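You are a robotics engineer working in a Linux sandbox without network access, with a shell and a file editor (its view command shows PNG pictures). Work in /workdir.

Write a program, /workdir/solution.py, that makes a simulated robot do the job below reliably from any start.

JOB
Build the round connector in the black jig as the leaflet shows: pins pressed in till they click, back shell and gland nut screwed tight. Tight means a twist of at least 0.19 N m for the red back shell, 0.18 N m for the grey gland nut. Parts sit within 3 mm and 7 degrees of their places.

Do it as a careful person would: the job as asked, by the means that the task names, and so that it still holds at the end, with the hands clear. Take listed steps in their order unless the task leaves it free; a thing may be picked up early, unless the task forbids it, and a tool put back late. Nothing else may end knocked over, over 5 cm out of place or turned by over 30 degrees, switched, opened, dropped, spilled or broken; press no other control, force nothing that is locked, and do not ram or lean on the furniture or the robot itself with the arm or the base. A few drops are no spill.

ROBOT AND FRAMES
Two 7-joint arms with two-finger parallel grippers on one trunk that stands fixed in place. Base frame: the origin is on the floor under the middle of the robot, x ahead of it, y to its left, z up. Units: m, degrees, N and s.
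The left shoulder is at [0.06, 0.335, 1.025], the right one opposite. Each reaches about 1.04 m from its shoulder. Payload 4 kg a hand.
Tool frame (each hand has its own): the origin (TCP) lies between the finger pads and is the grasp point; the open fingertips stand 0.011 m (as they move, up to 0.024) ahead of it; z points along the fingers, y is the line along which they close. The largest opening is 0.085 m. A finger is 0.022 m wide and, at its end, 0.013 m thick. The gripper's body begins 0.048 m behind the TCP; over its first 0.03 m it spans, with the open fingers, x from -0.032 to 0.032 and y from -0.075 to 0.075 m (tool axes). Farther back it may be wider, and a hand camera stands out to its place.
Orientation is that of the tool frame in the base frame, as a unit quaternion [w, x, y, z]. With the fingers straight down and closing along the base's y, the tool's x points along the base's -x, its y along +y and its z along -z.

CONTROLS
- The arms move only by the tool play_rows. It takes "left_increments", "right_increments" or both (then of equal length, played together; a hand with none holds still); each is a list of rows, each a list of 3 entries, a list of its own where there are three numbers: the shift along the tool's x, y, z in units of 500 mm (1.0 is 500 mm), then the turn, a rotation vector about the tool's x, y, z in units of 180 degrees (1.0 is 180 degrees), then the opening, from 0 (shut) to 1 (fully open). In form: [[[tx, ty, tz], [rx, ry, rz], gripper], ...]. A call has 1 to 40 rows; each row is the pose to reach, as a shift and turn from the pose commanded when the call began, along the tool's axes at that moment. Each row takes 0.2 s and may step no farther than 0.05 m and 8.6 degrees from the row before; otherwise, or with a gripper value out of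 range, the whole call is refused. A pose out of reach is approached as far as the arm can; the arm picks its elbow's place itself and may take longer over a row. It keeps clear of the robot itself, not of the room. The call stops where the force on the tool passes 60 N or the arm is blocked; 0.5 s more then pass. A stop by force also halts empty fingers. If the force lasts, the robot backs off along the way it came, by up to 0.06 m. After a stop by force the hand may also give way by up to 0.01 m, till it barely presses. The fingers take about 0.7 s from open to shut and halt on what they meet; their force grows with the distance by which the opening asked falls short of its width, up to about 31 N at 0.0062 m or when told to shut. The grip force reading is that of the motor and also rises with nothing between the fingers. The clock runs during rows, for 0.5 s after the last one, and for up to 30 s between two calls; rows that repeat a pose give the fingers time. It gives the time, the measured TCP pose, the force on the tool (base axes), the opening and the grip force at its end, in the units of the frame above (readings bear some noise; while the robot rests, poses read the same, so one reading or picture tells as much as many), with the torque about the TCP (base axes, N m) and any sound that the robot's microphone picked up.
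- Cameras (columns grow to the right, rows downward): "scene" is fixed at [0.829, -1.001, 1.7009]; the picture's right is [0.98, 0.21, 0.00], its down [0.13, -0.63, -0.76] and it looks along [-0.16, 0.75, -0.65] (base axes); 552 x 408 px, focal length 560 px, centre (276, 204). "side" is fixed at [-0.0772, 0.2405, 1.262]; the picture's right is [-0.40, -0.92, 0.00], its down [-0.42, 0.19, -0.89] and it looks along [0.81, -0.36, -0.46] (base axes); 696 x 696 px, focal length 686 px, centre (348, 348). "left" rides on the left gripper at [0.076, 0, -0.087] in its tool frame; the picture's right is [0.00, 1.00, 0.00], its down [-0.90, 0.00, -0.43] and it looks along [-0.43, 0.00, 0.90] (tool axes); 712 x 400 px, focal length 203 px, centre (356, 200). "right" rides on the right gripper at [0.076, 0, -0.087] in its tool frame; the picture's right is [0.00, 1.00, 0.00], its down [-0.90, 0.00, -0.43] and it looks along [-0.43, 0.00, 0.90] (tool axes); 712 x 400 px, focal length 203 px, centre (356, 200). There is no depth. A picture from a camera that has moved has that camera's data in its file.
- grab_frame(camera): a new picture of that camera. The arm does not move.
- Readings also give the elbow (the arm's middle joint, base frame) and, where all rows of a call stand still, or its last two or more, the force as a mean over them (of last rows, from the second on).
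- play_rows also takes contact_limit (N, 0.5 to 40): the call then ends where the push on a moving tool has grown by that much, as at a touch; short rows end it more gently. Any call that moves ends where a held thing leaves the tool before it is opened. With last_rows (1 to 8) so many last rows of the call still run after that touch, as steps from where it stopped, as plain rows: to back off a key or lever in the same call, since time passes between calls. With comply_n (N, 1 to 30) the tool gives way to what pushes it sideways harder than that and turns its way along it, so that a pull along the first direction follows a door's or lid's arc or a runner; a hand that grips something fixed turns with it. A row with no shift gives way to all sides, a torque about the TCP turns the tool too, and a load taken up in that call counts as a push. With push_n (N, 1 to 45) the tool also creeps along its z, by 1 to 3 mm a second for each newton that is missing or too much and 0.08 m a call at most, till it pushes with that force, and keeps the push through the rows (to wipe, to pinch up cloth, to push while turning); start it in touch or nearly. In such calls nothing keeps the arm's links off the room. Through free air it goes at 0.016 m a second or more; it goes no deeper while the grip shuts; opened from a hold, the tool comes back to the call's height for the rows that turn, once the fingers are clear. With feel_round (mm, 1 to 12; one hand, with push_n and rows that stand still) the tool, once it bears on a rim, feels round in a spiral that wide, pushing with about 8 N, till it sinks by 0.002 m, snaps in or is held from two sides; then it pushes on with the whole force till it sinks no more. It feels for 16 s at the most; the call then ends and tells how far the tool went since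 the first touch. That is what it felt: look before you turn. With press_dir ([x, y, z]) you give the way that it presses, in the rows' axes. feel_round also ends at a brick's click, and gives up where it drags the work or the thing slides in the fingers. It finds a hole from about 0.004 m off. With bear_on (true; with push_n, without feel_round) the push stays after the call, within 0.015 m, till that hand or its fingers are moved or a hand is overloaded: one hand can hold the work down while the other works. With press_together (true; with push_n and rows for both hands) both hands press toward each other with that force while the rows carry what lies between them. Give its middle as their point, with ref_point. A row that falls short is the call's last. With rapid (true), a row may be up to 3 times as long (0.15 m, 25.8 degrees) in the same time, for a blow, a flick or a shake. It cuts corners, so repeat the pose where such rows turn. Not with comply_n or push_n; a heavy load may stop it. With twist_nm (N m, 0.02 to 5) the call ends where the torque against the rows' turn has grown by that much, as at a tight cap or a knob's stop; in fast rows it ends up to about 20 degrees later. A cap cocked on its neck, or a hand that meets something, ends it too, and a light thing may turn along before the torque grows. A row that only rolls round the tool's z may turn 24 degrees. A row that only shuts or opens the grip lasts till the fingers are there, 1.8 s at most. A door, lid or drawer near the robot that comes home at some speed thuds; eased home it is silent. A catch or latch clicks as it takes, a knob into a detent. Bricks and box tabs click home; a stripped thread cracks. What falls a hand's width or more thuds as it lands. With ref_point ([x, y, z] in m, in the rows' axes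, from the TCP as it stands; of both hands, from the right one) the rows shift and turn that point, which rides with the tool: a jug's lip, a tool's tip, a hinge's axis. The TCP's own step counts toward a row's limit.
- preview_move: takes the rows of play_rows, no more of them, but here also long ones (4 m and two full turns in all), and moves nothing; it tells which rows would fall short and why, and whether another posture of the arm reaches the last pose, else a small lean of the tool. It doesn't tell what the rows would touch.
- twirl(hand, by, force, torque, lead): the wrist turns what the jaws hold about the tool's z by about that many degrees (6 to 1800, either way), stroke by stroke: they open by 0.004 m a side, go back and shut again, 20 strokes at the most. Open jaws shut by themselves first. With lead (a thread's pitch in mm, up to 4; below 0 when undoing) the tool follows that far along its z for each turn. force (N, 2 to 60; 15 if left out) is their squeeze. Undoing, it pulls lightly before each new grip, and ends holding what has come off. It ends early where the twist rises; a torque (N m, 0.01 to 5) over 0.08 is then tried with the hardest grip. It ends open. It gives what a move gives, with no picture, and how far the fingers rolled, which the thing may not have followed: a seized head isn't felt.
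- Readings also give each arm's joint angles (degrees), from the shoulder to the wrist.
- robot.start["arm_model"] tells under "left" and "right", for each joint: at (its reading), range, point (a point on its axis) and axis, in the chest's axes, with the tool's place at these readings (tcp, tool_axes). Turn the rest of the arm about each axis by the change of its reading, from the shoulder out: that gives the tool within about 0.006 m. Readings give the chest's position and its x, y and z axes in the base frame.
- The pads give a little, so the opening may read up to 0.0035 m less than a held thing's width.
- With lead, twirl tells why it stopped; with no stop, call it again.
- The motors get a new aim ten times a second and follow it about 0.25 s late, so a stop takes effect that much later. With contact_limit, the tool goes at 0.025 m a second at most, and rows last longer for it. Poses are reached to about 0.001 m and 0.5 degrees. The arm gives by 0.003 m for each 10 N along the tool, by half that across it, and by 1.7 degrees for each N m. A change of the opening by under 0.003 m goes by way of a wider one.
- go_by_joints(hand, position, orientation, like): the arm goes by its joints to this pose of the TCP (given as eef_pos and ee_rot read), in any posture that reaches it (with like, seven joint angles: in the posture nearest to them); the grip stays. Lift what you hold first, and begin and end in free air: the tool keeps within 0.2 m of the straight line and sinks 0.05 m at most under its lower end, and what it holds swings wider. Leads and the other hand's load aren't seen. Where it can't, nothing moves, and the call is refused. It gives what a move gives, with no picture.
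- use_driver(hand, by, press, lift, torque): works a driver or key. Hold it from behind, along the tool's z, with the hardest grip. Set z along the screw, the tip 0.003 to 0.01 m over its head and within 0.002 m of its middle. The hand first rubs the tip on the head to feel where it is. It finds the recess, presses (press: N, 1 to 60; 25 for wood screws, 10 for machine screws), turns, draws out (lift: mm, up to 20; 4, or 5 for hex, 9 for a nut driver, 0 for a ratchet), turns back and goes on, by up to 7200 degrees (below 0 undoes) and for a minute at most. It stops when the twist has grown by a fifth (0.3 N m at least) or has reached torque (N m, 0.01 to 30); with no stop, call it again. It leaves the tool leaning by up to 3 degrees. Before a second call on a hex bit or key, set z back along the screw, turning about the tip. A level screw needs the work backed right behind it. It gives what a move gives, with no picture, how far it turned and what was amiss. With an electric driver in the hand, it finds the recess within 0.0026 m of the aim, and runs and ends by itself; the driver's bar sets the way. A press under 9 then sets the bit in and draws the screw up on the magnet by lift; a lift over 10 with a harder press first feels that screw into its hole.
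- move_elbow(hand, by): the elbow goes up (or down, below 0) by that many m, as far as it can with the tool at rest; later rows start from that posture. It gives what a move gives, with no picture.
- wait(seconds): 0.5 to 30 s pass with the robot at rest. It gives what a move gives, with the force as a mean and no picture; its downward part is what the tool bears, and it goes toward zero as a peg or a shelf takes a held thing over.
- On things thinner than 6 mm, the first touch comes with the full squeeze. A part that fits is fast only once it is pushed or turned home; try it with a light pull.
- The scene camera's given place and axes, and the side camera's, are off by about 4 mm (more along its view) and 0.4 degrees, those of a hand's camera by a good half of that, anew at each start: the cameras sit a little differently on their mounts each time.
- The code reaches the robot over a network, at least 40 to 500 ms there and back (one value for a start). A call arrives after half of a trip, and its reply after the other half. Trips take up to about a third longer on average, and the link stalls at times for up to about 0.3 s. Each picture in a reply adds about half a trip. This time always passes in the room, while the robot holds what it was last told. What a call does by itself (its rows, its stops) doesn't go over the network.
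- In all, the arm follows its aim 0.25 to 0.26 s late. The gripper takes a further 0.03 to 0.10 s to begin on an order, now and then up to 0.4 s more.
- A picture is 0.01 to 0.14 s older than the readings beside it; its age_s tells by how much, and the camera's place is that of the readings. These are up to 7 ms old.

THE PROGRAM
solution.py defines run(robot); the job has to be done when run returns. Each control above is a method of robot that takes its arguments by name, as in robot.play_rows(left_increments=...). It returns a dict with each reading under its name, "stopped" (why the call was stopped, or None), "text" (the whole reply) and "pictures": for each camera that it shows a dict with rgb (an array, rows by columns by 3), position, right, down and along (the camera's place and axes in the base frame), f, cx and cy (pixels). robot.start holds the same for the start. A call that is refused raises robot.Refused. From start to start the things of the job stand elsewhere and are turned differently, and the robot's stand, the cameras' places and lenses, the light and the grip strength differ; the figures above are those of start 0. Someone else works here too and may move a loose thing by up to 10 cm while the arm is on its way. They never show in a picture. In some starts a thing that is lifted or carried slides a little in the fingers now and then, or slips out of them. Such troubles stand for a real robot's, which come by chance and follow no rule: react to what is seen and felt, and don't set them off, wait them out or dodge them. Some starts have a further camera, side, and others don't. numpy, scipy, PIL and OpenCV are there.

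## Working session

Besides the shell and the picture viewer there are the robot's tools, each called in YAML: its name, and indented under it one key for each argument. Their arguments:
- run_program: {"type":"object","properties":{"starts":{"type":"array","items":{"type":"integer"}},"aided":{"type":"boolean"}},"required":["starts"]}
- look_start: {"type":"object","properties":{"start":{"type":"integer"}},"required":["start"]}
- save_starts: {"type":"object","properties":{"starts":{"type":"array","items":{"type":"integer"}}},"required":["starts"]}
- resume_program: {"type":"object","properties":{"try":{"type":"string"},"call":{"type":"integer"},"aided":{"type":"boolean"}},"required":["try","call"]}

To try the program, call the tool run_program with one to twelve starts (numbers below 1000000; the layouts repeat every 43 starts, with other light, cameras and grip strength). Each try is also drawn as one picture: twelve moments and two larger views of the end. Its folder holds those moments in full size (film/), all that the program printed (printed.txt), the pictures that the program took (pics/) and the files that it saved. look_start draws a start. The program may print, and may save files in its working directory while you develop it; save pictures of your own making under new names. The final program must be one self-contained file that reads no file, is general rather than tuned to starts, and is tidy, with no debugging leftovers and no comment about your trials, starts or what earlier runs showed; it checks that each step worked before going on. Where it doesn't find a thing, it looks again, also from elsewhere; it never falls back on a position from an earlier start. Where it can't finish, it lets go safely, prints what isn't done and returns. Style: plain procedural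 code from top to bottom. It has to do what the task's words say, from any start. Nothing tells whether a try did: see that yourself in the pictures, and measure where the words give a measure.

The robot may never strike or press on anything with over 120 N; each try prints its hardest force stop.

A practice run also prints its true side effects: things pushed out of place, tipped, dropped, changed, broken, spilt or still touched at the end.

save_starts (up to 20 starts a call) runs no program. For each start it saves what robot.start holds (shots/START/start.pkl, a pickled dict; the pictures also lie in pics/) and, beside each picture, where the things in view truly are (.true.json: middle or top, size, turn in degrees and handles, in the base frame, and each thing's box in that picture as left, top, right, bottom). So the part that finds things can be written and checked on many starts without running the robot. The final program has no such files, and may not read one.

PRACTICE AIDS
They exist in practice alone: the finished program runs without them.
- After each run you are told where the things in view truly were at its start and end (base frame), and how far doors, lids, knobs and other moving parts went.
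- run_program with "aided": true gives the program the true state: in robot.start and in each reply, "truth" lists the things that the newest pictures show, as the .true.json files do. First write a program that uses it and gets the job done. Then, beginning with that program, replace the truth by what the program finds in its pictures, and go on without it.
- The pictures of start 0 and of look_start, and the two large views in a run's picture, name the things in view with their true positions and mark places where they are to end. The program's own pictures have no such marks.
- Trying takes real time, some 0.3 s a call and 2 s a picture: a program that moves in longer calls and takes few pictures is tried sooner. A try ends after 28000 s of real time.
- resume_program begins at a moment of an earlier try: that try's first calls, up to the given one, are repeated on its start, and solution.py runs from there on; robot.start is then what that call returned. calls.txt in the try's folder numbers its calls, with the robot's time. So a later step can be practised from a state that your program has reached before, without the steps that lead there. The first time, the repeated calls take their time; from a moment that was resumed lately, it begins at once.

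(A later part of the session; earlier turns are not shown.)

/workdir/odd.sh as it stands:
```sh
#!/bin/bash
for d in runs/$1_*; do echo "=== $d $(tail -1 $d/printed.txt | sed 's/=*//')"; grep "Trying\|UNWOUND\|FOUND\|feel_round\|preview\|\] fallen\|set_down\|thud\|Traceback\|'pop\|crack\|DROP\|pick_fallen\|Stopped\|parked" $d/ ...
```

run_program:
  starts: [3,6,8,9,10,12,13,19,20,21,22,23]
  aided: true

```text
start 3: the program ran to its end; ended at 748 s after 336 calls; force stops 0; side effects: none; picture: runs/028_start3/film.png
truly, at the start (base frame, m): flanged shell middle [0.585, -0.111, 0.759], turned 79.0 degrees; orange insert middle [0.33, -0.105, 0.753], turned -5.0 degrees; white pin spacer middle [0.453, -0.569, 0.746], turned -102.0 degrees; black rubber seal middle [0.298, -0.247, 0.751], turned -137.0 degrees; yellow clamp ring middle [0.511, -0.309, 0.746], turned -30.0 degrees; green earth pin middle [0.441, -0.156, 0.777], turned -86.0 degrees; brass pin middle [0.436, -0.089, 0.778], turned -86.0 degrees; brass pin middle [0.439, -0.123, 0.778], turned -86.0 degrees; brass pin middle [0.444, -0.19, 0.778], turned -86.0 degrees; brass pin middle [0.447, -0.224, 0.778], turned -86.0 degrees; red back shell middle [0.496, -0.465, 0.778], turned -74.0 degrees; grey gland nut middle [0.363, -0.48, 0.753], turned -137.0 degrees; leaflet middle [0.688, -0.418, 0.873], turned -93.0 degrees; pin rack middle [0.441, -0.156, 0.765], turned -86.0 degrees; door lever middle [0.872, 0.211, 1.021], turned to -0.0 degrees (shut 0.0, open 40.0)
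truly, at the end (base frame, m): flanged shell middle [0.41, -0.35, 0.763], turned -90.0 degrees; orange insert middle [0.411, -0.35, 0.783], turned -91.0 degrees; white pin spacer middle [0.41, -0.351, 0.802], turned -91.0 degrees; black rubber seal middle [0.41, -0.35, 0.845], turned -165.0 degrees; yellow clamp ring middle [0.41, -0.35, 0.852], turned -30.0 degrees; green earth pin middle [0.424, -0.35, 0.783], turned -34.0 degrees; brass pin middle [0.414, -0.364, 0.785], turned -109.0 degrees; brass pin middle [0.398, -0.359, 0.785], turned -131.0 degrees; brass pin middle [0.398, -0.341, 0.785], turned -98.0 degrees; brass pin middle [0.414, -0.336, 0.785], turned -98.0 degrees; red back shell middle [0.41, -0.35, 0.808], turned -60.0 degrees; grey gland nut middle [0.41, -0.35, 0.849], turned -131.0 degrees
truly, parts that move: door lever turns from 0 (shut) to 40 (open) degrees: -0 at the start, -0 to -0 on the way, -0 at the end
ers rolled': '920.0', 'strokes': '6'} [-1.0, 0.8, 0.4] w 0.0589
[330 723s] twirl {'stopped': 'the twist at the wrist rose to the torque asked for', 'fingers rolled': '144.0', 'strokes': '3'} [0.9, -0.2, -0.3] w 0.0595
[331 735s] twirl {'stopped': 'the twist at the wrist rose to the torque asked for', 'fingers rolled': '2.0', 'strokes': '2'} [0.4, 0.1, 0.2] w 0.0588
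[333 737s] seated nut q 0.89 off [-0.27 -0.09 -0.02] ERR [ 0.2 -0.1 -0.2] tilt 0 dyaw 0.0
The connector is built.
================================================================================================================================================================================================================================================================================================================================================================================================================================================================================================================================================================================================================================================================================================================================================================================================================================================================================================================================================================================================================================================================================================================================================================================================================================================================================================================================================================================================================================================================================================================================================================================================================================================================================================================================================================================================================================================================================================================================================================================================================================================================================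 built 12 t 748.1

start 6: the program ran to its end; ended at 249 s after 89 calls; force stops 0; side effects: pc shell on the floor; picture: runs/028_start6/film.png
truly, at the start (base frame, m): flanged shell middle [0.459, 0.006, 0.759], turned 139.0 degrees; orange insert middle [0.571, -0.097, 0.753], turned -55.0 degrees; white pin spacer middle [0.63, 0.004, 0.746], turned -151.0 degrees; black rubber seal middle [0.792, -0.012, 0.751], turned 135.0 degrees; yellow clamp ring middle [0.669, 0.164, 0.746], turned -94.0 degrees; green earth pin middle [0.362, 0.192, 0.777], turned -42.0 degrees; brass pin middle [0.312, 0.237, 0.778], turned -42.0 degrees; brass pin middle [0.337, 0.214, 0.778], turned -42.0 degrees; brass pin middle [0.387, 0.169, 0.778], turned -42.0 degrees; brass pin middle [0.413, 0.146, 0.778], turned -42.0 degrees; red back shell middle [0.785, -0.12, 0.778], turned 100.0 degrees; grey gland nut middle [0.653, -0.142, 0.753], turned -85.0 degrees; pin rack middle [0.362, 0.192, 0.765], turned -42.0 degrees; leaflet middle [0.802, 0.256, 0.873], turned -42.0 degrees
truly, at the end (base frame, m): flanged shell middle [0.395, 0.162, 0.03], turned 50.0 degrees; orange insert middle [0.571, -0.097, 0.753], turned -55.0 degrees; white pin spacer middle [0.63, 0.004, 0.746], turned -151.0 degrees; black rubber seal middle [0.792, -0.012, 0.751], turned 135.0 degrees; yellow clamp ring middle [0.669, 0.164, 0.746], turned -94.0 degrees; green earth pin middle [0.362, 0.192, 0.777], turned -42.0 degrees; brass pin middle [0.312, 0.237, 0.778], turned -42.0 degrees; brass pin middle [0.337, 0.214, 0.778], turned -42.0 degrees; brass pin middle [0.387, 0.169, 0.778], turned -42.0 degrees; brass pin middle [0.413, 0.146, 0.778], turned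 -42.0 degrees; red back shell middle [0.785, -0.12, 0.778], turned 100.0 degrees; grey gland nut middle [0.653, -0.142, 0.753], turned -85.0 degrees; door lever middle [0.503, 0.801, 1.021], turned to -0.0 degrees (shut 0.0, open 40.0); door middle [0.298, 1.006, 0.999], turned to 0.0 degrees (shut 0.0, open 100.0)
truly, parts that move: door lever turns from 0 (shut) to 40 (open) degrees: -0 at the start, -0 to -0 on the way, -0 at the end; door turns from 0 (shut) to 100 (open) degrees: 0 at the start, 0 to 0 on the way, 0 at the end
008, 0.097]}]}
[30 90s] checkpoint mishap
[64 184s] UNWOUND [36. 26. 17. 68. -8. 87.  7.]
[70 196s] calibrated left (572.8 77.9 740.0 y-45.1 t0.0) [-0.29 -0.81  6.23  1.43  1.38 -0.63] 0.88
Stopped, as the shell is nowhere to be seen. Not fitted: shell, insert, earth, brass 1, brass 2, brass 3, brass 4, spacer, back, seal, ring, nut.
[87 239s] MISHAP {'shell': [{'centre': [0.395, 0.162, 0.03], 'yaw': 50.0, 'tilt': 82, 'foot_top_z': [-0.003, 0.062]}]}
[87 239s] checkpoint mishap
=============================================================================================================================================================================================================================================================================================================================================================================================================================================================================================================================================================================================================================================================================================================================================================================================================================================================================================================================================================================================================================================================================================================================================================================================================================================================================================================================================================================================================================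=================================================================================================================================================================================================================================================================================================================================================================================================================================================================================================================================================================================================================================================== built 0 t 248.5

start 8: the program ran to its end; ended at 898 s after 373 calls; force stops 0; side effects: none; picture: runs/028_start8/film.png
truly, at the start (base frame, m): flanged shell middle [0.294, -0.273, 0.759], turned 18.0 degrees; orange insert middle [0.332, -0.118, 0.753], turned -167.0 degrees; white pin spacer middle [0.274, -0.384, 0.746], turned -161.0 degrees; black rubber seal middle [0.43, -0.527, 0.751], turned 146.0 degrees; yellow clamp ring middle [0.493, -0.441, 0.746], turned 61.0 degrees; green earth pin middle [0.476, -0.163, 0.777], turned -89.0 degrees; brass pin middle [0.475, -0.095, 0.778], turned -89.0 degrees; brass pin middle [0.475, -0.129, 0.778], turned -89.0 degrees; brass pin middle [0.476, -0.197, 0.778], turned -89.0 degrees; brass pin middle [0.477, -0.231, 0.778], turned -89.0 degrees; red back shell middle [0.482, -0.599, 0.778], turned -37.0 degrees; grey gland nut middle [0.308, -0.535, 0.753], turned 160.0 degrees; pin rack middle [0.476, -0.163, 0.765], turned -89.0 degrees; leaflet middle [0.693, -0.268, 0.873], turned -97.0 degrees
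truly, at the end (base frame, m): flanged shell middle [0.41, -0.35, 0.763], turned -89.0 degrees; orange insert middle [0.412, -0.35, 0.783], turned -89.0 degrees; white pin spacer middle [0.41, -0.35, 0.802], turned -161.0 degrees; black rubber seal middle [0.411, -0.35, 0.845], turned 174.0 degrees; yellow clamp ring middle [0.411, -0.35, 0.852], turned 75.0 degrees; green earth pin middle [0.425, -0.349, 0.783], turned -140.0 degrees; brass pin middle [0.415, -0.363, 0.785], turned -121.0 degrees; brass pin middle [0.399, -0.358, 0.785], turned -174.0 degrees; brass pin middle [0.399, -0.341, 0.785], turned -90.0 degrees; brass pin middle [0.415, -0.336, 0.785], turned -95.0 degrees; red back shell middle [0.41, -0.35, 0.808], turned -5.0 degrees; grey gland nut middle [0.41, -0.35, 0.849], turned 158.0 degrees
fingers rolled': '920.0', 'strokes': '6'} [-0.4, 0.0, 0.0] w 0.06
[368 878s] twirl {'stopped': 'the twist at the wrist rose to the torque asked for', 'fingers rolled': '181.0', 'strokes': '4'} [0.0, 0.0, 0.4] w 0.06
[369 891s] twirl {'stopped': 'the twist at the wrist rose to the torque asked for', 'fingers rolled': '3.0', 'strokes': '2'} [-0.7, 0.7, -0.5] w 0.0593
[371 892s] seated nut q 0.94 off [-0.22  0.41  0.07] ERR [-0.5  0.6  0.1] tilt 0 dyaw 0.0
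The connector is built.
================================================================================================================================================================================================================================================================================================================================================================================================================================================================================================================================================================================================================================================================================================================================================================================================================================================================================================================================================================================================================================================================================================================================================================================================================================================================================================================================================================================================================================================================================================================================================================================================================================================================================================================================================================================================================================================================================================================================================================================================================================================================================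 built 12 t 898.1

start 9: the program ran to its end; ended at 950 s after 382 calls; force stops 0; side effects: none; picture: runs/028_start9/film.png
truly, at the start (base frame, m): flanged shell middle [0.377, 0.146, 0.759], turned 152.0 degrees; orange insert middle [0.469, 0.059, 0.753], turned -161.0 degrees; white pin spacer middle [0.69, 0.125, 0.746], turned 32.0 degrees; black rubber seal middle [0.804, 0.01, 0.751], turned 125.0 degrees; yellow clamp ring middle [0.828, -0.096, 0.746], turned -130.0 degrees; green earth pin middle [0.559, 0.228, 0.777], turned -34.0 degrees; brass pin middle [0.503, 0.267, 0.778], turned -34.0 degrees; brass pin middle [0.531, 0.247, 0.778], turned -34.0 degrees; brass pin middle [0.587, 0.209, 0.778], turned -34.0 degrees; brass pin middle [0.616, 0.19, 0.778], turned -34.0 degrees; red back shell middle [0.54, -0.04, 0.778], turned 103.0 degrees; grey gland nut middle [0.683, -0.125, 0.753], turned 161.0 degrees; pin rack middle [0.559, 0.228, 0.765], turned -34.0 degrees; door lever middle [0.573, 0.731, 1.021], turned to -0.0 degrees (shut 0.0, open 40.0)
truly, at the end (base frame, m): flanged shell middle [0.643, 0.007, 0.763], turned -44.0 degrees; orange insert middle [0.645, 0.008, 0.783], turned -44.0 degrees; white pin spacer middle [0.644, 0.007, 0.802], turned 28.0 degrees; black rubber seal middle [0.644, 0.007, 0.845], turned 83.0 degrees; yellow clamp ring middle [0.644, 0.006, 0.852], turned -152.0 degrees; green earth pin middle [0.654, 0.018, 0.783], turned 20.0 degrees; brass pin middle [0.657, 0.001, 0.785], turned 3.0 degrees; brass pin middle [0.642, -0.007, 0.785], turned -71.0 degrees; brass pin middle [0.63, 0.005, 0.785], turned -55.0 degrees; brass pin middle [0.637, 0.02, 0.785], turned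 -73.0 degrees; red back shell middle [0.643, 0.007, 0.808], turned 120.0 degrees; grey gland nut middle [0.643, 0.007, 0.849], turned 143.0 degrees; door lever middle [0.573, 0.731, 1.021], turned to -0.0 degrees (shut 0.0, open 40.0); door middle [0.369, 0.935, 0.999], turned to 0.0 degrees (shut 0.0, open 100.0)
truly, parts that move: door lever turns from 0 (shut) to 40 (open) degrees: -0 at the start, -0 to -0 on the way, -0 at the end; door turns from 0 (shut) to 100 (open) degrees: 0 at the start, 0 to 0 on the way, 0 at the end
ngers rolled': '780.0', 'strokes': '5'} [-0.2, 0.2, -0.1] w 0.0609
[377 929s] twirl {'stopped': 'the twist at the wrist rose to the torque asked for', 'fingers rolled': '297.0', 'strokes': '4'} [0.2, 0.7, -0.1] w 0.0609
[378 941s] twirl {'stopped': 'the twist at the wrist rose to the torque asked for', 'fingers rolled': '2.0', 'strokes': '2'} [0.2, 0.1, 0.9] w 0.0609
[380 943s] seated nut q 0.83 off [-0.39  0.78  0.29] ERR [0.7 0.2 0.2] tilt 0 dyaw -0.0
The connector is built.
===============================================================================================================================================================================================================================================================================================================================================================================================================================================================================================================================================================================================================================================================================================================================================================================================================================================================================================================================================================================================================================================================================================================================================================================================================================================================================================================================================================================================================================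================================================================================================================================================================================================================================================================================================================================================================================================================================================================================================================================================================================================================================================= built 12 t 949.6

start 10: the program ran to its end; ended at 743 s after 325 calls; force stops 0; side effects: none; picture: runs/028_start10/film.png
truly, at the start (base frame, m): flanged shell middle [0.393, -0.013, 0.759], turned 140.0 degrees; orange insert middle [0.337, 0.035, 0.753], turned -54.0 degrees; white pin spacer middle [0.598, -0.182, 0.746], turned 30.0 degrees; black rubber seal middle [0.478, -0.063, 0.751], turned 156.0 degrees; yellow clamp ring middle [0.615, -0.28, 0.746], turned 53.0 degrees; green earth pin middle [0.537, 0.082, 0.777], turned -34.0 degrees; brass pin middle [0.48, 0.12, 0.778], turned -34.0 degrees; brass pin middle [0.508, 0.101, 0.778], turned -34.0 degrees; brass pin middle [0.565, 0.063, 0.778], turned -34.0 degrees; brass pin middle [0.593, 0.044, 0.778], turned -34.0 degrees; red back shell middle [0.766, -0.262, 0.778], turned 179.0 degrees; grey gland nut middle [0.665, -0.153, 0.753], turned 37.0 degrees; leaflet middle [0.7, 0.138, 0.873], turned -44.0 degrees; pin rack middle [0.537, 0.082, 0.765], turned -34.0 degrees; door lever middle [0.503, 0.66, 1.021], turned to -0.0 degrees (shut 0.0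, open 40.0)
truly, at the end (base frame, m): flanged shell middle [0.573, -0.064, 0.763], turned -44.0 degrees; orange insert middle [0.574, -0.063, 0.783], turned -42.0 degrees; white pin spacer middle [0.573, -0.064, 0.802], turned 30.0 degrees; black rubber seal middle [0.573, -0.064, 0.845], turned 159.0 degrees; yellow clamp ring middle [0.573, -0.063, 0.852], turned 70.0 degrees; green earth pin middle [0.582, -0.053, 0.783], turned -100.0 degrees; brass pin middle [0.586, -0.07, 0.785], turned -50.0 degrees; brass pin middle [0.571, -0.078, 0.785], turned -64.0 degrees; brass pin middle [0.559, -0.067, 0.785], turned -37.0 degrees; brass pin middle [0.565, -0.051, 0.785], turned -36.0 degrees; red back shell middle [0.573, -0.064, 0.808], turned -169.0 degrees; grey gland nut middle [0.573, -0.064, 0.849], turned 24.0 degrees; door lever middle [0.503, 0.66, 1.021], turned to -0.0 degrees (shut 0.0, open 40.0); door middle [0.298, 0.864, 0.999], turned to 0.0 degrees (shut 0.0, open 100.0)
truly, parts that move: door lever turns from 0 (shut) to 40 (open) degrees: -0 at the start, -0 to -0 on the way, -0 at the end; door turns from 0 (shut) to 100 (open) degrees: 0 at the start, 0 to 0 on the way, 0 at the end
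ngers rolled': '850.0', 'strokes': '6'} [0.5, 1.0, 0.0] w 0.0602
[320 723s] twirl {'stopped': 'the twist at the wrist rose to the torque asked for', 'fingers rolled': '219.0', 'strokes': '4'} [0.6, 1.2, 1.0] w 0.0594
[321 735s] twirl {'stopped': 'the twist at the wrist rose to the torque asked for', 'fingers rolled': '2.0', 'strokes': '2'} [-0.4, 1.1, 0.6] w 0.059
[323 737s] seated nut q 0.95 off [ 0.15 -0.59 -0.07] ERR [-0.8  0.4  0.1] tilt 0 dyaw -0.0
The connector is built.
==============================================================================================================================================================================================================================================================================================================================================================================================================================================================================================================================================================================================================================================================================================================================================================================================================================================================================================================================================================================================================================================================================================================================================================================================================================================================================================================================================================================================================================================================================================================================================================================================================================================================================================================================================================================================================================================================================================================================================================================================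================================================================================== built 12 t 743.3

start 12: the program ran to its end; ended at 978 s after 427 calls; force stops 0; side effects: none; picture: runs/028_start12/film.png
truly, at the start (base frame, m): flanged shell middle [0.618, 0.287, 0.759], turned 106.0 degrees; orange insert middle [0.532, 0.02, 0.753], turned -15.0 degrees; white pin spacer middle [0.766, -0.103, 0.746], turned -16.0 degrees; black rubber seal middle [0.752, -0.262, 0.751], turned 141.0 degrees; yellow clamp ring middle [0.824, -0.181, 0.746], turned -71.0 degrees; green earth pin middle [0.617, 0.155, 0.777], turned -36.0 degrees; brass pin middle [0.562, 0.195, 0.778], turned -36.0 degrees; brass pin middle [0.59, 0.175, 0.778], turned -36.0 degrees; brass pin middle [0.645, 0.135, 0.778], turned -36.0 degrees; brass pin middle [0.672, 0.115, 0.778], turned -36.0 degrees; red back shell middle [0.886, -0.139, 0.778], turned -141.0 degrees; grey gland nut middle [0.619, -0.115, 0.753], turned -32.0 degrees; pin rack middle [0.617, 0.155, 0.765], turned -36.0 degrees
truly, at the end (base frame, m): flanged shell middle [0.643, 0.007, 0.763], turned -44.0 degrees; orange insert middle [0.645, 0.008, 0.783], turned -41.0 degrees; white pin spacer middle [0.644, 0.008, 0.802], turned -41.0 degrees; black rubber seal middle [0.643, 0.007, 0.845], turned -167.0 degrees; yellow clamp ring middle [0.643, 0.007, 0.852], turned -32.0 degrees; green earth pin middle [0.653, 0.018, 0.783], turned -92.0 degrees; brass pin middle [0.657, 0.001, 0.785], turned 9.0 degrees; brass pin middle [0.642, -0.007, 0.785], turned -72.0 degrees; brass pin middle [0.63, 0.004, 0.785], turned -51.0 degrees; brass pin middle [0.636, 0.02, 0.785],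 turned -37.0 degrees; red back shell middle [0.643, 0.007, 0.808], turned 178.0 degrees; grey gland nut middle [0.643, 0.007, 0.849], turned -29.0 degrees; door lever middle [0.573, 0.731, 1.021], turned to -0.0 degrees (shut 0.0, open 40.0); door middle [0.369, 0.935, 0.999], turned to 0.0 degrees (shut 0.0, open 100.0)
truly, parts that move: door lever turns from 0 (shut) to 40 (open) degrees: -0 at the start, -0 to -0 on the way, -0 at the end; door turns from 0 (shut) to 100 (open) degrees: 0 at the start, 0 to 0 on the way, 0 at the end
ingers rolled': '790.0', 'strokes': '5'} [0.0, 0.7, 0.3] w 0.0607
[422 957s] twirl {'stopped': 'the twist at the wrist rose to the torque asked for', 'fingers rolled': '296.0', 'strokes': '4'} [-0.1, 0.3, -0.1] w 0.0607
[423 969s] twirl {'stopped': 'the twist at the wrist rose to the torque asked for', 'fingers rolled': '2.0', 'strokes': '2'} [0.5, 0.5, -1.0] w 0.0613
[425 970s] seated nut q 0.73 off [ 0.52 -0.01  0.29] ERR [0.4 0.7 0.4] tilt 0 dyaw 0.0
The connector is built.
========================================================================================================================================================================================================================================================================================================================================================================================================================================================================================================================================================================================================================================================================================================================================================================================================================================================================================================================================================================================================================================================================================================================================================================================================================================================================================================================================================================================================================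======================================================================================================================================================================================================================================================================================================================================================================================================================================================================================================================================================================================================================================================== built 12 t 977.8

start 13: the program ran to its end; ended at 918 s after 368 calls; force stops 0; side effects: none; picture: runs/028_start13/film.png
truly, at the start (base frame, m): flanged shell middle [0.48, -0.013, 0.759], turned -36.0 degrees; orange insert middle [0.354, 0.088, 0.753], turned 160.0 degrees; white pin spacer middle [0.607, 0.01, 0.746], turned 114.0 degrees; black rubber seal middle [0.832, -0.178, 0.751], turned 47.0 degrees; yellow clamp ring middle [0.581, -0.263, 0.746], turned 108.0 degrees; green earth pin middle [0.523, 0.11, 0.777], turned -42.0 degrees; brass pin middle [0.473, 0.156, 0.778], turned -42.0 degrees; brass pin middle [0.498, 0.133, 0.778], turned -42.0 degrees; brass pin middle [0.548, 0.087, 0.778], turned -42.0 degrees; brass pin middle [0.574, 0.064, 0.778], turned -42.0 degrees; red back shell middle [0.774, -0.406, 0.778], turned 91.0 degrees; grey gland nut middle [0.676, -0.223, 0.753], turned 112.0 degrees; pin rack middle [0.523, 0.11, 0.765], turned -42.0 degrees; leaflet middle [0.739, 0.13, 0.873], turned -51.0 degrees; door lever middle [0.538, 0.625, 1.021], turned to -0.0 degrees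 (shut 0.0, open 40.0)
truly, at the end (base frame, m): flanged shell middle [0.608, -0.099, 0.763], turned -44.0 degrees; orange insert middle [0.609, -0.098, 0.783], turned -44.0 degrees; white pin spacer middle [0.608, -0.099, 0.802], turned 100.0 degrees; black rubber seal middle [0.608, -0.099, 0.845], turned 51.0 degrees; yellow clamp ring middle [0.608, -0.099, 0.852], turned 126.0 degrees; green earth pin middle [0.618, -0.088, 0.783], turned 7.0 degrees; brass pin middle [0.621, -0.105, 0.785], turned -53.0 degrees; brass pin middle [0.606, -0.113, 0.785], turned -59.0 degrees; brass pin middle [0.594, -0.101, 0.785], turned -71.0 degrees; brass pin middle [0.601, -0.086, 0.785], turned -56.0 degrees; red back shell middle [0.608, -0.099, 0.808], turned 123.0 degrees; grey gland nut middle [0.608, -0.099, 0.849], turned 106.0 degrees; door middle [0.334, 0.829, 0.999], turned to 0.0 degrees (shut 0.0, open 100.0); door lever middle [0.538, 0.625, 1.021], turned to -0.0 degrees (shut 0.0, open 40.0)
truly, parts that move: door lever turns from 0 (shut) to 40 (open) degrees: -0 at the start, -0 to -0 on the way, -0 at the end; door turns from 0 (shut) to 100 (open) degrees: 0 at the start, 0 to 0 on the way, 0 at the end
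ers rolled': '870.0', 'strokes': '6'} [0.4, -0.4, -0.4] w 0.0605
[363 896s] twirl {'stopped': 'the twist at the wrist rose to the torque asked for', 'fingers rolled': '219.0', 'strokes': '4'} [0.5, 0.4, 0.2] w 0.06
[364 909s] twirl {'stopped': 'the twist at the wrist rose to the torque asked for', 'fingers rolled': '2.0', 'strokes': '2'} [-0.3, 0.5, -0.3] w 0.0595
[366 910s] seated nut q 0.93 off [ 0.8  -0.26 -0.19] ERR [-0.6 -0.1 -0.2] tilt 0 dyaw -0.0
The connector is built.
==============================================================================================================================================================================================================================================================================================================================================================================================================================================================================================================================================================================================================================================================================================================================================================================================================================================================================================================================================================================================================================================================================================================================================================================================================================================================================================================================================================================================================================================================================================================================================================================================================================================================================================================================================================================================================================================================================================================================================================================================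================================================================================== built 12 t 917.9

start 19: the program ran to its end; ended at 880 s after 409 calls; force stops 0; side effects: none; picture: runs/028_start19/film.png
truly, at the start (base frame, m): flanged shell middle [0.372, 0.178, 0.759], turned -64.0 degrees; orange insert middle [0.587, 0.397, 0.753], turned -56.0 degrees; white pin spacer middle [0.431, 0.103, 0.746], turned 119.0 degrees; black rubber seal middle [0.813, -0.001, 0.751], turned -76.0 degrees; yellow clamp ring middle [0.769, -0.149, 0.746], turned -115.0 degrees; green earth pin middle [0.52, 0.223, 0.777], turned -36.0 degrees; brass pin middle [0.465, 0.262, 0.778], turned -36.0 degrees; brass pin middle [0.493, 0.243, 0.778], turned -36.0 degrees; brass pin middle [0.548, 0.203, 0.778], turned -36.0 degrees; brass pin middle [0.575, 0.183, 0.778], turned -36.0 degrees; red back shell middle [0.694, 0.083, 0.778], turned 63.0 degrees; grey gland nut middle [0.653, -0.196, 0.753], turned 108.0 degrees; pin rack middle [0.52, 0.223, 0.765], turned -36.0 degrees; leaflet middle [0.873, 0.154, 0.873], turned -43.0 degrees; door lever middle [0.538, 0.766, 1.021], turned to -0.0 degrees (shut 0.0, open 40.0)
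truly, at the end (base frame, m): flanged shell middle [0.608, 0.042, 0.763], turned -44.0 degrees; orange insert middle [0.61, 0.044, 0.783], turned -43.0 degrees; white pin spacer middle [0.609, 0.042, 0.802], turned 101.0 degrees; black rubber seal middle [0.608, 0.042, 0.845], turned -105.0 degrees; yellow clamp ring middle [0.608, 0.042, 0.852], turned -145.0 degrees; green earth pin middle [0.619, 0.053, 0.783], turned 4.0 degrees; brass pin middle [0.622, 0.036, 0.785], turned -34.0 degrees; brass pin middle [0.607, 0.028, 0.785], turned -69.0 degrees; brass pin middle [0.594, 0.04, 0.785], turned -52.0 degrees; brass pin middle [0.602, 0.055, 0.785], turned -69.0 degrees; red back shell middle [0.608, 0.042, 0.808], turned 84.0 degrees; grey gland nut middle [0.608, 0.042, 0.849], turned 75.0 degrees; door lever middle [0.538, 0.766, 1.021], turned to -0.0 degrees (shut 0.0, open 40.0); door middle [0.334, 0.97, 0.999], turned to 0.0 degrees (shut 0.0, open 100.0)
truly, parts that move: door lever turns from 0 (shut) to 40 (open) degrees: -0 at the start, -0 to -0 on the way, -0 at the end; door turns from 0 (shut) to 100 (open) degrees: 0 at the start, 0 to 0 on the way, 0 at the end
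ingers rolled': '850.0', 'strokes': '6'} [0.1, -0.5, 0.4] w 0.0607
[404 860s] twirl {'stopped': 'the twist at the wrist rose to the torque asked for', 'fingers rolled': '241.0', 'strokes': '4'} [-0.5, -0.9, -0.1] w 0.0612
[405 872s] twirl {'stopped': 'the twist at the wrist rose to the torque asked for', 'fingers rolled': '2.0', 'strokes': '2'} [0.0, -0.3, 0.7] w 0.06
[407 874s] seated nut q 0.88 off [-0.97 -0.1   0.15] ERR [0.5 0.7 0.3] tilt 0 dyaw 0.0
The connector is built.
==============================================================================================================================================================================================================================================================================================================================================================================================================================================================================================================================================================================================================================================================================================================================================================================================================================================================================================================================================================================================================================================================================================================================================================================================================================================================================================================================================================================================================================================================================================================================================================================================================================================================================================================================================================================================================================================================================================================================================================================================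================================================================================== built 12 t 880.1

start 20: the program ran to its end; ended at 887 s after 371 calls; force stops 0; side effects: none; picture: runs/028_start20/film.png
truly, at the start (base frame, m): flanged shell middle [0.782, -0.087, 0.759], turned 111.0 degrees; orange insert middle [0.473, 0.197, 0.753], turned -120.0 degrees; white pin spacer middle [0.788, -0.261, 0.746], turned -50.0 degrees; black rubber seal middle [0.662, -0.24, 0.751], turned -105.0 degrees; yellow clamp ring middle [0.702, -0.175, 0.746], turned 12.0 degrees; green earth pin middle [0.503, 0.017, 0.777], turned -57.0 degrees; brass pin middle [0.466, 0.074, 0.778], turned -57.0 degrees; brass pin middle [0.485, 0.045, 0.778], turned -57.0 degrees; brass pin middle [0.522, -0.012, 0.778], turned -57.0 degrees; brass pin middle [0.54, -0.04, 0.778], turned -57.0 degrees; red back shell middle [0.703, 0.006, 0.778], turned 102.0 degrees; grey gland nut middle [0.603, -0.21, 0.753], turned -116.0 degrees; pin rack middle [0.503, 0.017, 0.765], turned -57.0 degrees
truly, at the end (base frame, m): flanged shell middle [0.643, -0.064, 0.763], turned -44.0 degrees; orange insert middle [0.645, -0.063, 0.783], turned -43.0 degrees; white pin spacer middle [0.644, -0.064, 0.802], turned -43.0 degrees; black rubber seal middle [0.644, -0.064, 0.845], turned -86.0 degrees; yellow clamp ring middle [0.644, -0.063, 0.852], turned 33.0 degrees; green earth pin middle [0.654, -0.053, 0.783], turned -102.0 degrees; brass pin middle [0.657, -0.07, 0.785], turned -99.0 degrees; brass pin middle [0.642, -0.078, 0.785], turned -67.0 degrees; brass pin middle [0.629, -0.066, 0.785], turned -59.0 degrees; brass pin middle [0.637, -0.051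, 0.785], turned -45.0 degrees; red back shell middle [0.643, -0.064, 0.808], turned 104.0 degrees; grey gland nut middle [0.643, -0.064, 0.849], turned -121.0 degrees; door middle [0.369, 0.864, 0.999], turned to 0.0 degrees (shut 0.0, open 100.0); door lever middle [0.573, 0.66, 1.021], turned to -0.0 degrees (shut 0.0, open 40.0)
truly, parts that move: door turns from 0 (shut) to 100 (open) degrees: 0 at the start, 0 to 0 on the way, 0 at the end; door lever turns from 0 (shut) to 40 (open) degrees: -0 at the start, -0 to -0 on the way, -0 at the end
gers rolled': '840.0', 'strokes': '6'} [-0.4, 0.0, 0.1] w 0.0599
[366 865s] twirl {'stopped': 'the twist at the wrist rose to the torque asked for', 'fingers rolled': '245.0', 'strokes': '4'} [-0.5, -0.2, 0.0] w 0.0599
[367 877s] twirl {'stopped': 'the twist at the wrist rose to the torque asked for', 'fingers rolled': '2.0', 'strokes': '2'} [-1.1, -0.3, 0.3] w 0.0593
[369 879s] seated nut q 0.76 off [-0.16 -0.62  0.19] ERR [0.1 0.7 0.3] tilt 0 dyaw 0.0
The connector is built.
=============================================================================================================================================================================================================================================================================================================================================================================================================================================================================================================================================================================================================================================================================================================================================================================================================================================================================================================================================================================================================================================================================================================================================================================================================================================================================================================================================================================================================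=================================================================================================================================================================================================================================================================================================================================================================================================================================================================================================================================================================================================================================================================== built 12 t 887.0

start 21: the program ran to its end; ended at 711 s after 326 calls; force stops 0; side effects: none; picture: runs/028_start21/film.png
truly, at the start (base frame, m): flanged shell middle [0.525, 0.098, 0.759], turned -39.0 degrees; orange insert middle [0.295, -0.207, 0.753], turned 153.0 degrees; white pin spacer middle [0.459, -0.294, 0.746], turned -72.0 degrees; black rubber seal middle [0.472, -0.073, 0.751], turned 34.0 degrees; yellow clamp ring middle [0.325, -0.271, 0.746], turned -161.0 degrees; green earth pin middle [0.384, 0.047, 0.777], turned -83.0 degrees; brass pin middle [0.375, 0.115, 0.778], turned -83.0 degrees; brass pin middle [0.38, 0.081, 0.778], turned -83.0 degrees; brass pin middle [0.388, 0.014, 0.778], turned -83.0 degrees; brass pin middle [0.392, -0.02, 0.778], turned -83.0 degrees; red back shell middle [0.336, -0.379, 0.778], turned 55.0 degrees; grey gland nut middle [0.457, -0.455, 0.753], turned 177.0 degrees; leaflet middle [0.642, -0.203, 0.873], turned -99.0 degrees; pin rack middle [0.384, 0.047, 0.765], turned -83.0 degrees
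truly, at the end (base frame, m): flanged shell middle [0.41, -0.15, 0.763], turned -89.0 degrees; orange insert middle [0.412, -0.15, 0.783], turned -87.0 degrees; white pin spacer middle [0.411, -0.15, 0.802], turned -15.0 degrees; black rubber seal middle [0.41, -0.15, 0.845], turned 34.0 degrees; yellow clamp ring middle [0.411, -0.15, 0.852], turned -146.0 degrees; green earth pin middle [0.425, -0.149, 0.783], turned -63.0 degrees; brass pin middle [0.416, -0.164, 0.785], turned -102.0 degrees; brass pin middle [0.399, -0.159, 0.785], turned -119.0 degrees; brass pin middle [0.398, -0.142, 0.785], turned -44.0 degrees; brass pin middle [0.414, -0.136, 0.785], turned -91.0 degrees; red back shell middle [0.41, -0.15, 0.808], turned 88.0 degrees; grey gland nut middle [0.41, -0.15, 0.849], turned -157.0 degrees; orange top plate middle [0.474, -0.78, 0.758], turned -90.0 degrees; black stripper plate middle [0.55, -0.78, 0.756], turned -90.0 degrees
rolled': '960.0', 'strokes': '6'} [-0.4, 0.0, -0.7] w 0.0607
[321 692s] twirl {'stopped': 'the twist at the wrist rose to the torque asked for', 'fingers rolled': '120.0', 'strokes': '3'} [-1.2, 0.4, -0.6] w 0.0607
[322 704s] twirl {'stopped': 'the twist at the wrist rose to the torque asked for', 'fingers rolled': '3.0', 'strokes': '2'} [0.1, -0.5, -0.2] w 0.0607
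[324 706s] seated nut q 0.87 off [-0.07  0.54  0.26] ERR [-0.1  0.5  0.4] tilt 0 dyaw -0.0
The connector is built.
================================================================================================================================================================================================================================================================================================================================================================================================================================================================================================================================================================================================================================================================================================================================================================================================================================================================================================================================================================================================================================================================================================================================================================================================================================================================================================================================================================================================================================================================================================================================================================================================================================================================================================================================================================================================================================================================================================================================================================================================================================================================================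 built 12 t 711.2

start 22: the program ran to its end; ended at 819 s after 369 calls; force stops 0; side effects: none; picture: runs/028_start22/film.png
truly, at the start (base frame, m): flanged shell middle [0.529, -0.176, 0.759], turned -27.0 degrees; orange insert middle [0.409, -0.015, 0.753], turned 0.0 degrees; white pin spacer middle [0.925, -0.196, 0.746], turned 11.0 degrees; black rubber seal middle [0.492, -0.048, 0.751], turned 121.0 degrees; yellow clamp ring middle [0.738, -0.086, 0.746], turned 54.0 degrees; green earth pin middle [0.548, 0.037, 0.777], turned -58.0 degrees; brass pin middle [0.512, 0.095, 0.778], turned -58.0 degrees; brass pin middle [0.53, 0.066, 0.778], turned -58.0 degrees; brass pin middle [0.566, 0.008, 0.778], turned -58.0 degrees; brass pin middle [0.584, -0.021, 0.778], turned -58.0 degrees; red back shell middle [0.769, -0.279, 0.778], turned -84.0 degrees; grey gland nut middle [0.643, -0.267, 0.753], turned 149.0 degrees; pin rack middle [0.548, 0.037, 0.765], turned -58.0 degrees
truly, at the end (base frame, m): flanged shell middle [0.643, -0.134, 0.763], turned -44.0 degrees; orange insert middle [0.644, -0.133, 0.783], turned -42.0 degrees; white pin spacer middle [0.643, -0.134, 0.802], turned 102.0 degrees; black rubber seal middle [0.643, -0.134, 0.845], turned 112.0 degrees; yellow clamp ring middle [0.643, -0.134, 0.852], turned 52.0 degrees; green earth pin middle [0.653, -0.124, 0.783], turned -82.0 degrees; brass pin middle [0.657, -0.14, 0.785], turned -97.0 degrees; brass pin middle [0.642, -0.149, 0.785], turned -67.0 degrees; brass pin middle [0.629, -0.138, 0.785], turned -69.0 degrees; brass pin middle [0.636, -0.122, 0.785], turned -51.0 degrees; red back shell middle [0.643, -0.134, 0.808], turned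 -68.0 degrees; grey gland nut middle [0.643, -0.134, 0.849], turned 143.0 degrees; door middle [0.369, 0.793, 0.999], turned to 0.0 degrees (shut 0.0, open 100.0); door lever middle [0.573, 0.589, 1.021], turned to -0.0 degrees (shut 0.0, open 40.0)
truly, parts that move: door turns from 0 (shut) to 100 (open) degrees: 0 at the start, 0 to 0 on the way, 0 at the end; door lever turns from 0 (shut) to 40 (open) degrees: -0 at the start, -0 to -0 on the way, -0 at the end
ngers rolled': '880.0', 'strokes': '6'} [0.2, 0.2, 0.5] w 0.0605
[364 799s] twirl {'stopped': 'the twist at the wrist rose to the torque asked for', 'fingers rolled': '193.0', 'strokes': '4'} [0.4, 1.4, 0.0] w 0.0605
[365 812s] twirl {'stopped': 'the twist at the wrist rose to the torque asked for', 'fingers rolled': '2.0', 'strokes': '2'} [0.4, 0.3, 0.5] w 0.0593
[367 813s] seated nut q 0.89 off [ 0.19 -0.91 -0.03] ERR [ 0.2 -0.2 -0. ] tilt 0 dyaw -0.0
The connector is built.
=================================================================================================================================================================================================================================================================================================================================================================================================================================================================================================================================================================================================================================================================================================================================================================================================================================================================================================================================================================================================================================================================================================================================================================================================================================================================================================================================================================================================================================================================================================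=============================================================================================================================================================================================================================================================================================================================================================================================================================================================================================================================================================================== built 12 t 819.4

start 23: the program ran to its end; ended at 734 s after 352 calls; force stops 0; side effects: none; picture: runs/028_start23/film.png
truly, at the start (base frame, m): flanged shell middle [0.421, 0.061, 0.759], turned -137.0 degrees; orange insert middle [0.584, -0.157, 0.753], turned -30.0 degrees; white pin spacer middle [0.933, -0.186, 0.746], turned -130.0 degrees; black rubber seal middle [0.785, -0.178, 0.751], turned 141.0 degrees; yellow clamp ring middle [0.717, -0.129, 0.746], turned 154.0 degrees; green earth pin middle [0.521, 0.099, 0.777], turned -61.0 degrees; brass pin middle [0.488, 0.159, 0.778], turned -61.0 degrees; brass pin middle [0.504, 0.129, 0.778], turned -61.0 degrees; brass pin middle [0.537, 0.07, 0.778], turned -61.0 degrees; brass pin middle [0.554, 0.04, 0.778], turned -61.0 degrees; red back shell middle [0.636, -0.304, 0.778], turned -13.0 degrees; grey gland nut middle [0.664, -0.205, 0.753], turned 170.0 degrees; pin rack middle [0.521, 0.099, 0.765], turned -61.0 degrees; leaflet middle [0.769, 0.093, 0.873], turned -43.0 degrees
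truly, at the end (base frame, m): flanged shell middle [0.573, -0.064, 0.763], turned -44.0 degrees; orange insert middle [0.574, -0.062, 0.783], turned -42.0 degrees; white pin spacer middle [0.573, -0.064, 0.802], turned -114.0 degrees; black rubber seal middle [0.572, -0.064, 0.845], turned 169.0 degrees; yellow clamp ring middle [0.572, -0.064, 0.852], turned 173.0 degrees; green earth pin middle [0.582, -0.053, 0.783], turned -93.0 degrees; brass pin middle [0.586, -0.069, 0.785], turned -74.0 degrees; brass pin middle [0.571, -0.078, 0.785], turned -60.0 degrees; brass pin middle [0.558, -0.067, 0.785], turned -71.0 degrees; brass pin middle [0.565, -0.051, 0.785], turned -61.0 degrees; red back shell middle [0.573, -0.064, 0.808], turned 19.0 degrees; grey gland nut middle [0.573, -0.064, 0.849], turned 162.0 degrees; door lever middle [0.503, 0.66, 1.021], turned to -0.0 degrees (shut 0.0, open 40.0); door middle [0.298, 0.864, 0.999], turned to 0.0 degrees (shut 0.0, open 100.0)
truly, parts that move: door lever turns from 0 (shut) to 40 (open) degrees: -0 at the start, -0 to -0 on the way, -0 at the end; door turns from 0 (shut) to 100 (open) degrees: 0 at the start, 0 to 0 on the way, 0 at the end
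ingers rolled': '930.0', 'strokes': '6'} [1.4, 0.8, 0.9] w 0.0602
[347 715s] twirl {'stopped': 'the twist at the wrist rose to the torque asked for', 'fingers rolled': '144.0', 'strokes': '3'} [-0.3, 0.7, 0.3] w 0.0602
[348 727s] twirl {'stopped': 'the twist at the wrist rose to the torque asked for', 'fingers rolled': '2.0', 'strokes': '2'} [-0.3, 0.0, 0.0] w 0.0588
[350 728s] seated nut q 0.88 off [0.5  2.1  0.43] ERR [-0.3  0.3  0.4] tilt 0 dyaw -0.0
The connector is built.
==============================================================================================================================================================================================================================================================================================================================================================================================================================================================================================================================================================================================================================================================================================================================================================================================================================================================================================================================================================================================================================================================================================================================================================================================================================================================================================================================================================================================================================================================================================================================================================================================================================================================================================================================================================================================================================================================================================================================================================================================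================================================================================== built 12 t 734.1
```

```bash
cd /workdir; ./odd.sh 028 170; cat runs/028_start6/printed.txt | sed -e "s/; the commanded pose is now the measured one//" | cut -c1-420 | head -30
```

```text
=== runs/028_start10  built 12 t 743.3
[257 534s] play_rows {'the right tool went since the first touch': '[-0.0047, -0.0069, 0.0023]', 'push': "{'push_n': 10, 'feel_round': 4} z874.9"} [6.0, 2.5, 8.3] w 0.021
[289 581s] play_rows 'it sank and bears again, or is held from two sides', 'the right tool went since the first touch': '[-0.0031, 0.0019, -0.0098]', 'push': "{'push_n': 
=== runs/028_start12  built 12 t 977.8
[218 367s] set_down spacer (660.0 270.0 739.9 y40.0 t0.0) lean 30
[262 441s] set_down back (710.0 320.0 739.9 y-20.0 t0.0) lean 50
[307 631s] set_down seal (510.0 70.0 739.9 y40.0 t0.0) lean 0
[328 670s] play_rows 'it sank and bears again, or is held from two sides', 'the left tool went since the first touch': '[-0.0008, 0.0012, -0.0112]', 'push': "{'push_n': 1
[354 720s] set_down ring (510.0 70.0 739.9 y20.0 t0.0) lean 20
[398 804s] fallen nut (618.4 -114.8 741.3 y30.0 t0.8) q 0.59 colour 0.83 ERR [-0.4  0.2  1.5] tilt 0 dyaw 0.0
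[398 804s] FOUND nut (618.4 -114.9 739.9 y41.4 t0.0) ERR [-0.6  0.1  0.1] tilt 0 dyaw -0.0
=== runs/028_start13  built 12 t 917.9
[248 486s] set_down back (471.3 -8.8 739.8 y40.0 t0.0) lean 10
[287 664s] set_down seal (496.3 -8.8 739.8 y20.0 t0.0) lean 20
[331 745s] play_rows 'it sank and bears again, or is held from two sides', 'the right tool went since the first touch': '[-0.0042, -0.0005, -0.0099]', 'push': "{'push_n':
=== runs/028_start19  built 12 t 880.1
[242 397s] set_down back (597.5 330.0 739.9 y40.0 t0.0) lean 20
[285 571s] set_down seal (597.5 305.0 739.9 y-0.0 t0.0) lean 30
[335 654s] set_down ring (622.5 330.0 739.9 y0.0 t0.0) lean 30
[382 730s] set_down nut (472.5 105.0 739.9 y-20.0 t0.0) lean 20
=== runs/028_start20  built 12 t 887.0
[29 92s] set_down shell (586.3 76.2 739.9 y140.0 t0.0) lean 20
[231 439s] set_down spacer (586.3 76.2 739.9 y60.0 t0.0) lean 10
[273 508s] set_down back (586.3 76.2 739.9 y20.0 t0.0) lean 10
=== runs/028_start21  built 12 t 711.2
=== runs/028_start22  built 12 t 819.4
Trying again: the arm was stopped on its way: the held thing left the tool
[233 395s] fallen spacer (444.9 26.5 740.4 y-109.2 t0.4) q 0.82 colour 0.83 ERR [-0.2 -0.5  0.4] tilt 0 dyaw -0.2
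[233 395s] FOUND spacer (444.8 26.4 739.8 y-109.3 t0.0) ERR [-0.2 -0.6 -0.2] tilt 0 dyaw -0.3
=== runs/028_start23  built 12 t 734.1
[212 341s] set_down spacer (431.3 26.3 739.8 y80.0 t0.0) lean 40
[269 528s] set_down seal (431.3 1.3 739.8 y40.0 t0.0) lean 10
=== runs/028_start3  built 12 t 748.1
[19 71s] FOUND shell (683.9 -96.8 739.6 y73.5 t0.0) ERR [-0.1 -0.8 -0.4] tilt 0 dyaw -0.5
[298 589s] play_rows 'it sank and bears again, or is held from two sides', 'the right tool went since the first touch': '[-0.0004, 0.0, -0.009]', 'push': "{'push_n': 10, 
=== runs/028_start6  built 0 t 248.5
[30 90s] play_rows 'the held thing left the tool', 'heard': 'thud'} [-1.3, -0.4, 0.9] w 0.0
Trying again: the arm was stopped on its way: the held thing left the tool
[64 184s] UNWOUND [36. 26. 17. 68. -8. 87.  7.]
Stopped, as the shell is nowhere to be seen. Not fitted: shell, insert, earth, brass 1, brass 2, brass 3, brass 4, spacer, back, seal, ring, nut.
=== runs/028_start8  built 12 t 898.1
[30 103s] set_down shell (387.5 -72.5 739.8 y40.0 t0.0) lean 0
[235 465s] set_down spacer (362.5 -97.5 739.8 y80.0 t0.0) lean 10
=== runs/028_start9  built 12 t 949.6
[5 29s] UNWOUND [33. 26. 17. 68. -7. 87.  6.]
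[235 504s] set_down seal (508.8 76.2 739.7 y-40.0 t0.0) lean 20
[268 566s] set_down ring (683.8 376.2 739.7 y-0.0 t0.0) lean 40
[325 683s] fallen nut (683.7 -124.6 741.2 y-108.0 t0.8) q 0.67 colour 0.75 ERR [0.5 0.5 1.4] tilt 0 dyaw -0.0
[325 683s] FOUND nut (683.2 -124.7 739.7 y-99.9 t0.0) ERR [ 0.2  0.3 -0.1] tilt 0 dyaw -0.0
Trying again: the arm was stopped on its way: the held thing left the tool
[356 779s] fallen nut (574.7 -106.5 741.3 y180.0 t0.6) q 0.67 colour 0.78 ERR [-0.4 -0.4  1.5] tilt 0 dyaw -0.0
[356 779s] FOUND nut (574.4 -106.5 739.7 y173.1 t0.0) ERR [-0.6 -0.5 -0.1] tilt 0 dyaw 0.0
[0 0s] survey 0.7450000000000001 {'leaflet': '(802.5 247.5 745.0 y-42.0 t0.0)', 'jig': '(572.5 70.0 745.0 y-0.0 t0.0)', 'rack': '(360.0 187.5 745.0 y138.0 t0.0)', 'earth': '(360.0 187.5 749.0 y138.0 t0.0)', 'back': '(785.0 -120.0 745.0 y-0.0 t0.0)', 'insert': '(567.5 -100.0 745.0 y-0.0 t0.0)', 'spacer': '(627.5 -0.0 745.0 y-0.0 t0.0)', 'ring': '(665.0 160.0 745.0 y-0.0 t0.0)', 'shell': '(460.0 2.5 745.0 y-0.0 t0.0)',
[13 44s] play_rows {'stopped': 'TOUCH z794.1'} [-0.3, 0.9, -0.3] w 0.0
[14 46s] play_rows {'push': "{'push_n': 3} z794.1"} [-1.0, -0.6, 3.0] w 0.0
[15 47s] calibrated right (572.8 77.9 740.0 y-45.1 t0.0) [ 0.09  1.77 -5.27 -1.83 -0.78 -1.3 ] 0.92
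[15 47s] survey 0.7399636479149833 {'leaflet': '(798.8 251.2 740.0 y-42.0 t0.0)', 'jig': '(572.8 77.9 740.0 y-45.1 t0.0)', 'rack': '(361.3 188.7 740.0 y140.0 t0.0)', 'earth': '(361.3 188.7 744.0 y140.0 t0.0)', 'back': '(786.3 -121.3 740.0 y-0.0 t0.0)', 'insert': '(568.8 -98.8 740.0 y-0.0 t0.0)', 'spacer': '(631.3 1.2 740.0 y-0.0 t0.0)', 'ring': '(668.8 163.7 740.0 y-0.0 t0.0)', 'shell': '(458.8 3.7 740.0 y-0.0 t0.0)'
[15 47s] checkpoint shell
[15 47s] choose shell right (458.8 3.7 789.0 y180.0 t180.0) False
[17 65s] look_for shell True (458.6 5.5 740.0 y138.7 t0.0) q 0.67
[17 65s]        ERR [-0.4 -0.5 -0. ] tilt 0 dyaw -0.3
[17 65s] choose shell right (458.6 5.5 789.0 y150.0 t180.0) False
[19 69s] look_for shell True (458.7 5.5 740.0 y138.9 t0.0) q 0.72
[19 69s]        ERR [-0.3 -0.5 -0. ] tilt 0 dyaw -0.1
[19 69s] choose shell right (458.7 5.5 789.0 y150.0 t180.0) False
[28 84s] picked shell [-0.19  0.   49.34] axis [ 0. -0.]
[29 84s] held shell q 0.71 [-0.8   0.13 49.29] axis [-0.2  -0.06] w 0.0503
[29 84s]        ERR [-0.6  0.7 -0.4] tilt 0 dyaw -0.3
[30 90s] play_rows {'stopped': 'stopped in row 17 (right hand): the held thing left the tool', 'heard': 'thud'} [-1.3, -0.4, 0.9] w 0.0
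Trying again: the arm was stopped on its way: stopped in row 17 (right hand): the held thing left the tool
[30 90s] MISHAP {'shell': [{'centre': [0.298, 0.055, 0.052], 'yaw': -108.0, 'tilt': 58, 'foot_top_z': [0.008, 0.097]}]}
[30 90s] checkpoint mishap
[64 184s] UNWOUND [36. 26. 17. 68. -8. 87.  7.]
[70 196s] calibrated left (572.8 77.9 740.0 y-45.1 t0.0) [-0.29 -0.81  6.23  1.43  1.38 -0.63] 0.88
Stopped, as the shell is nowhere to be seen. Not fitted: shell, insert, earth, brass 1, brass 2, brass 3, brass 4, spacer, back, seal, ring, nut.
[87 239s] MISHAP {'shell': [{'centre': [0.395, 0.162, 0.03], 'yaw': 50.0, 'tilt': 82, 'foot_top_z': [-0.003, 0.062]}]}
[87 239s] checkpoint mishap
====================================================================================================================================================================================================================================================================================================================================================================================================================================
```

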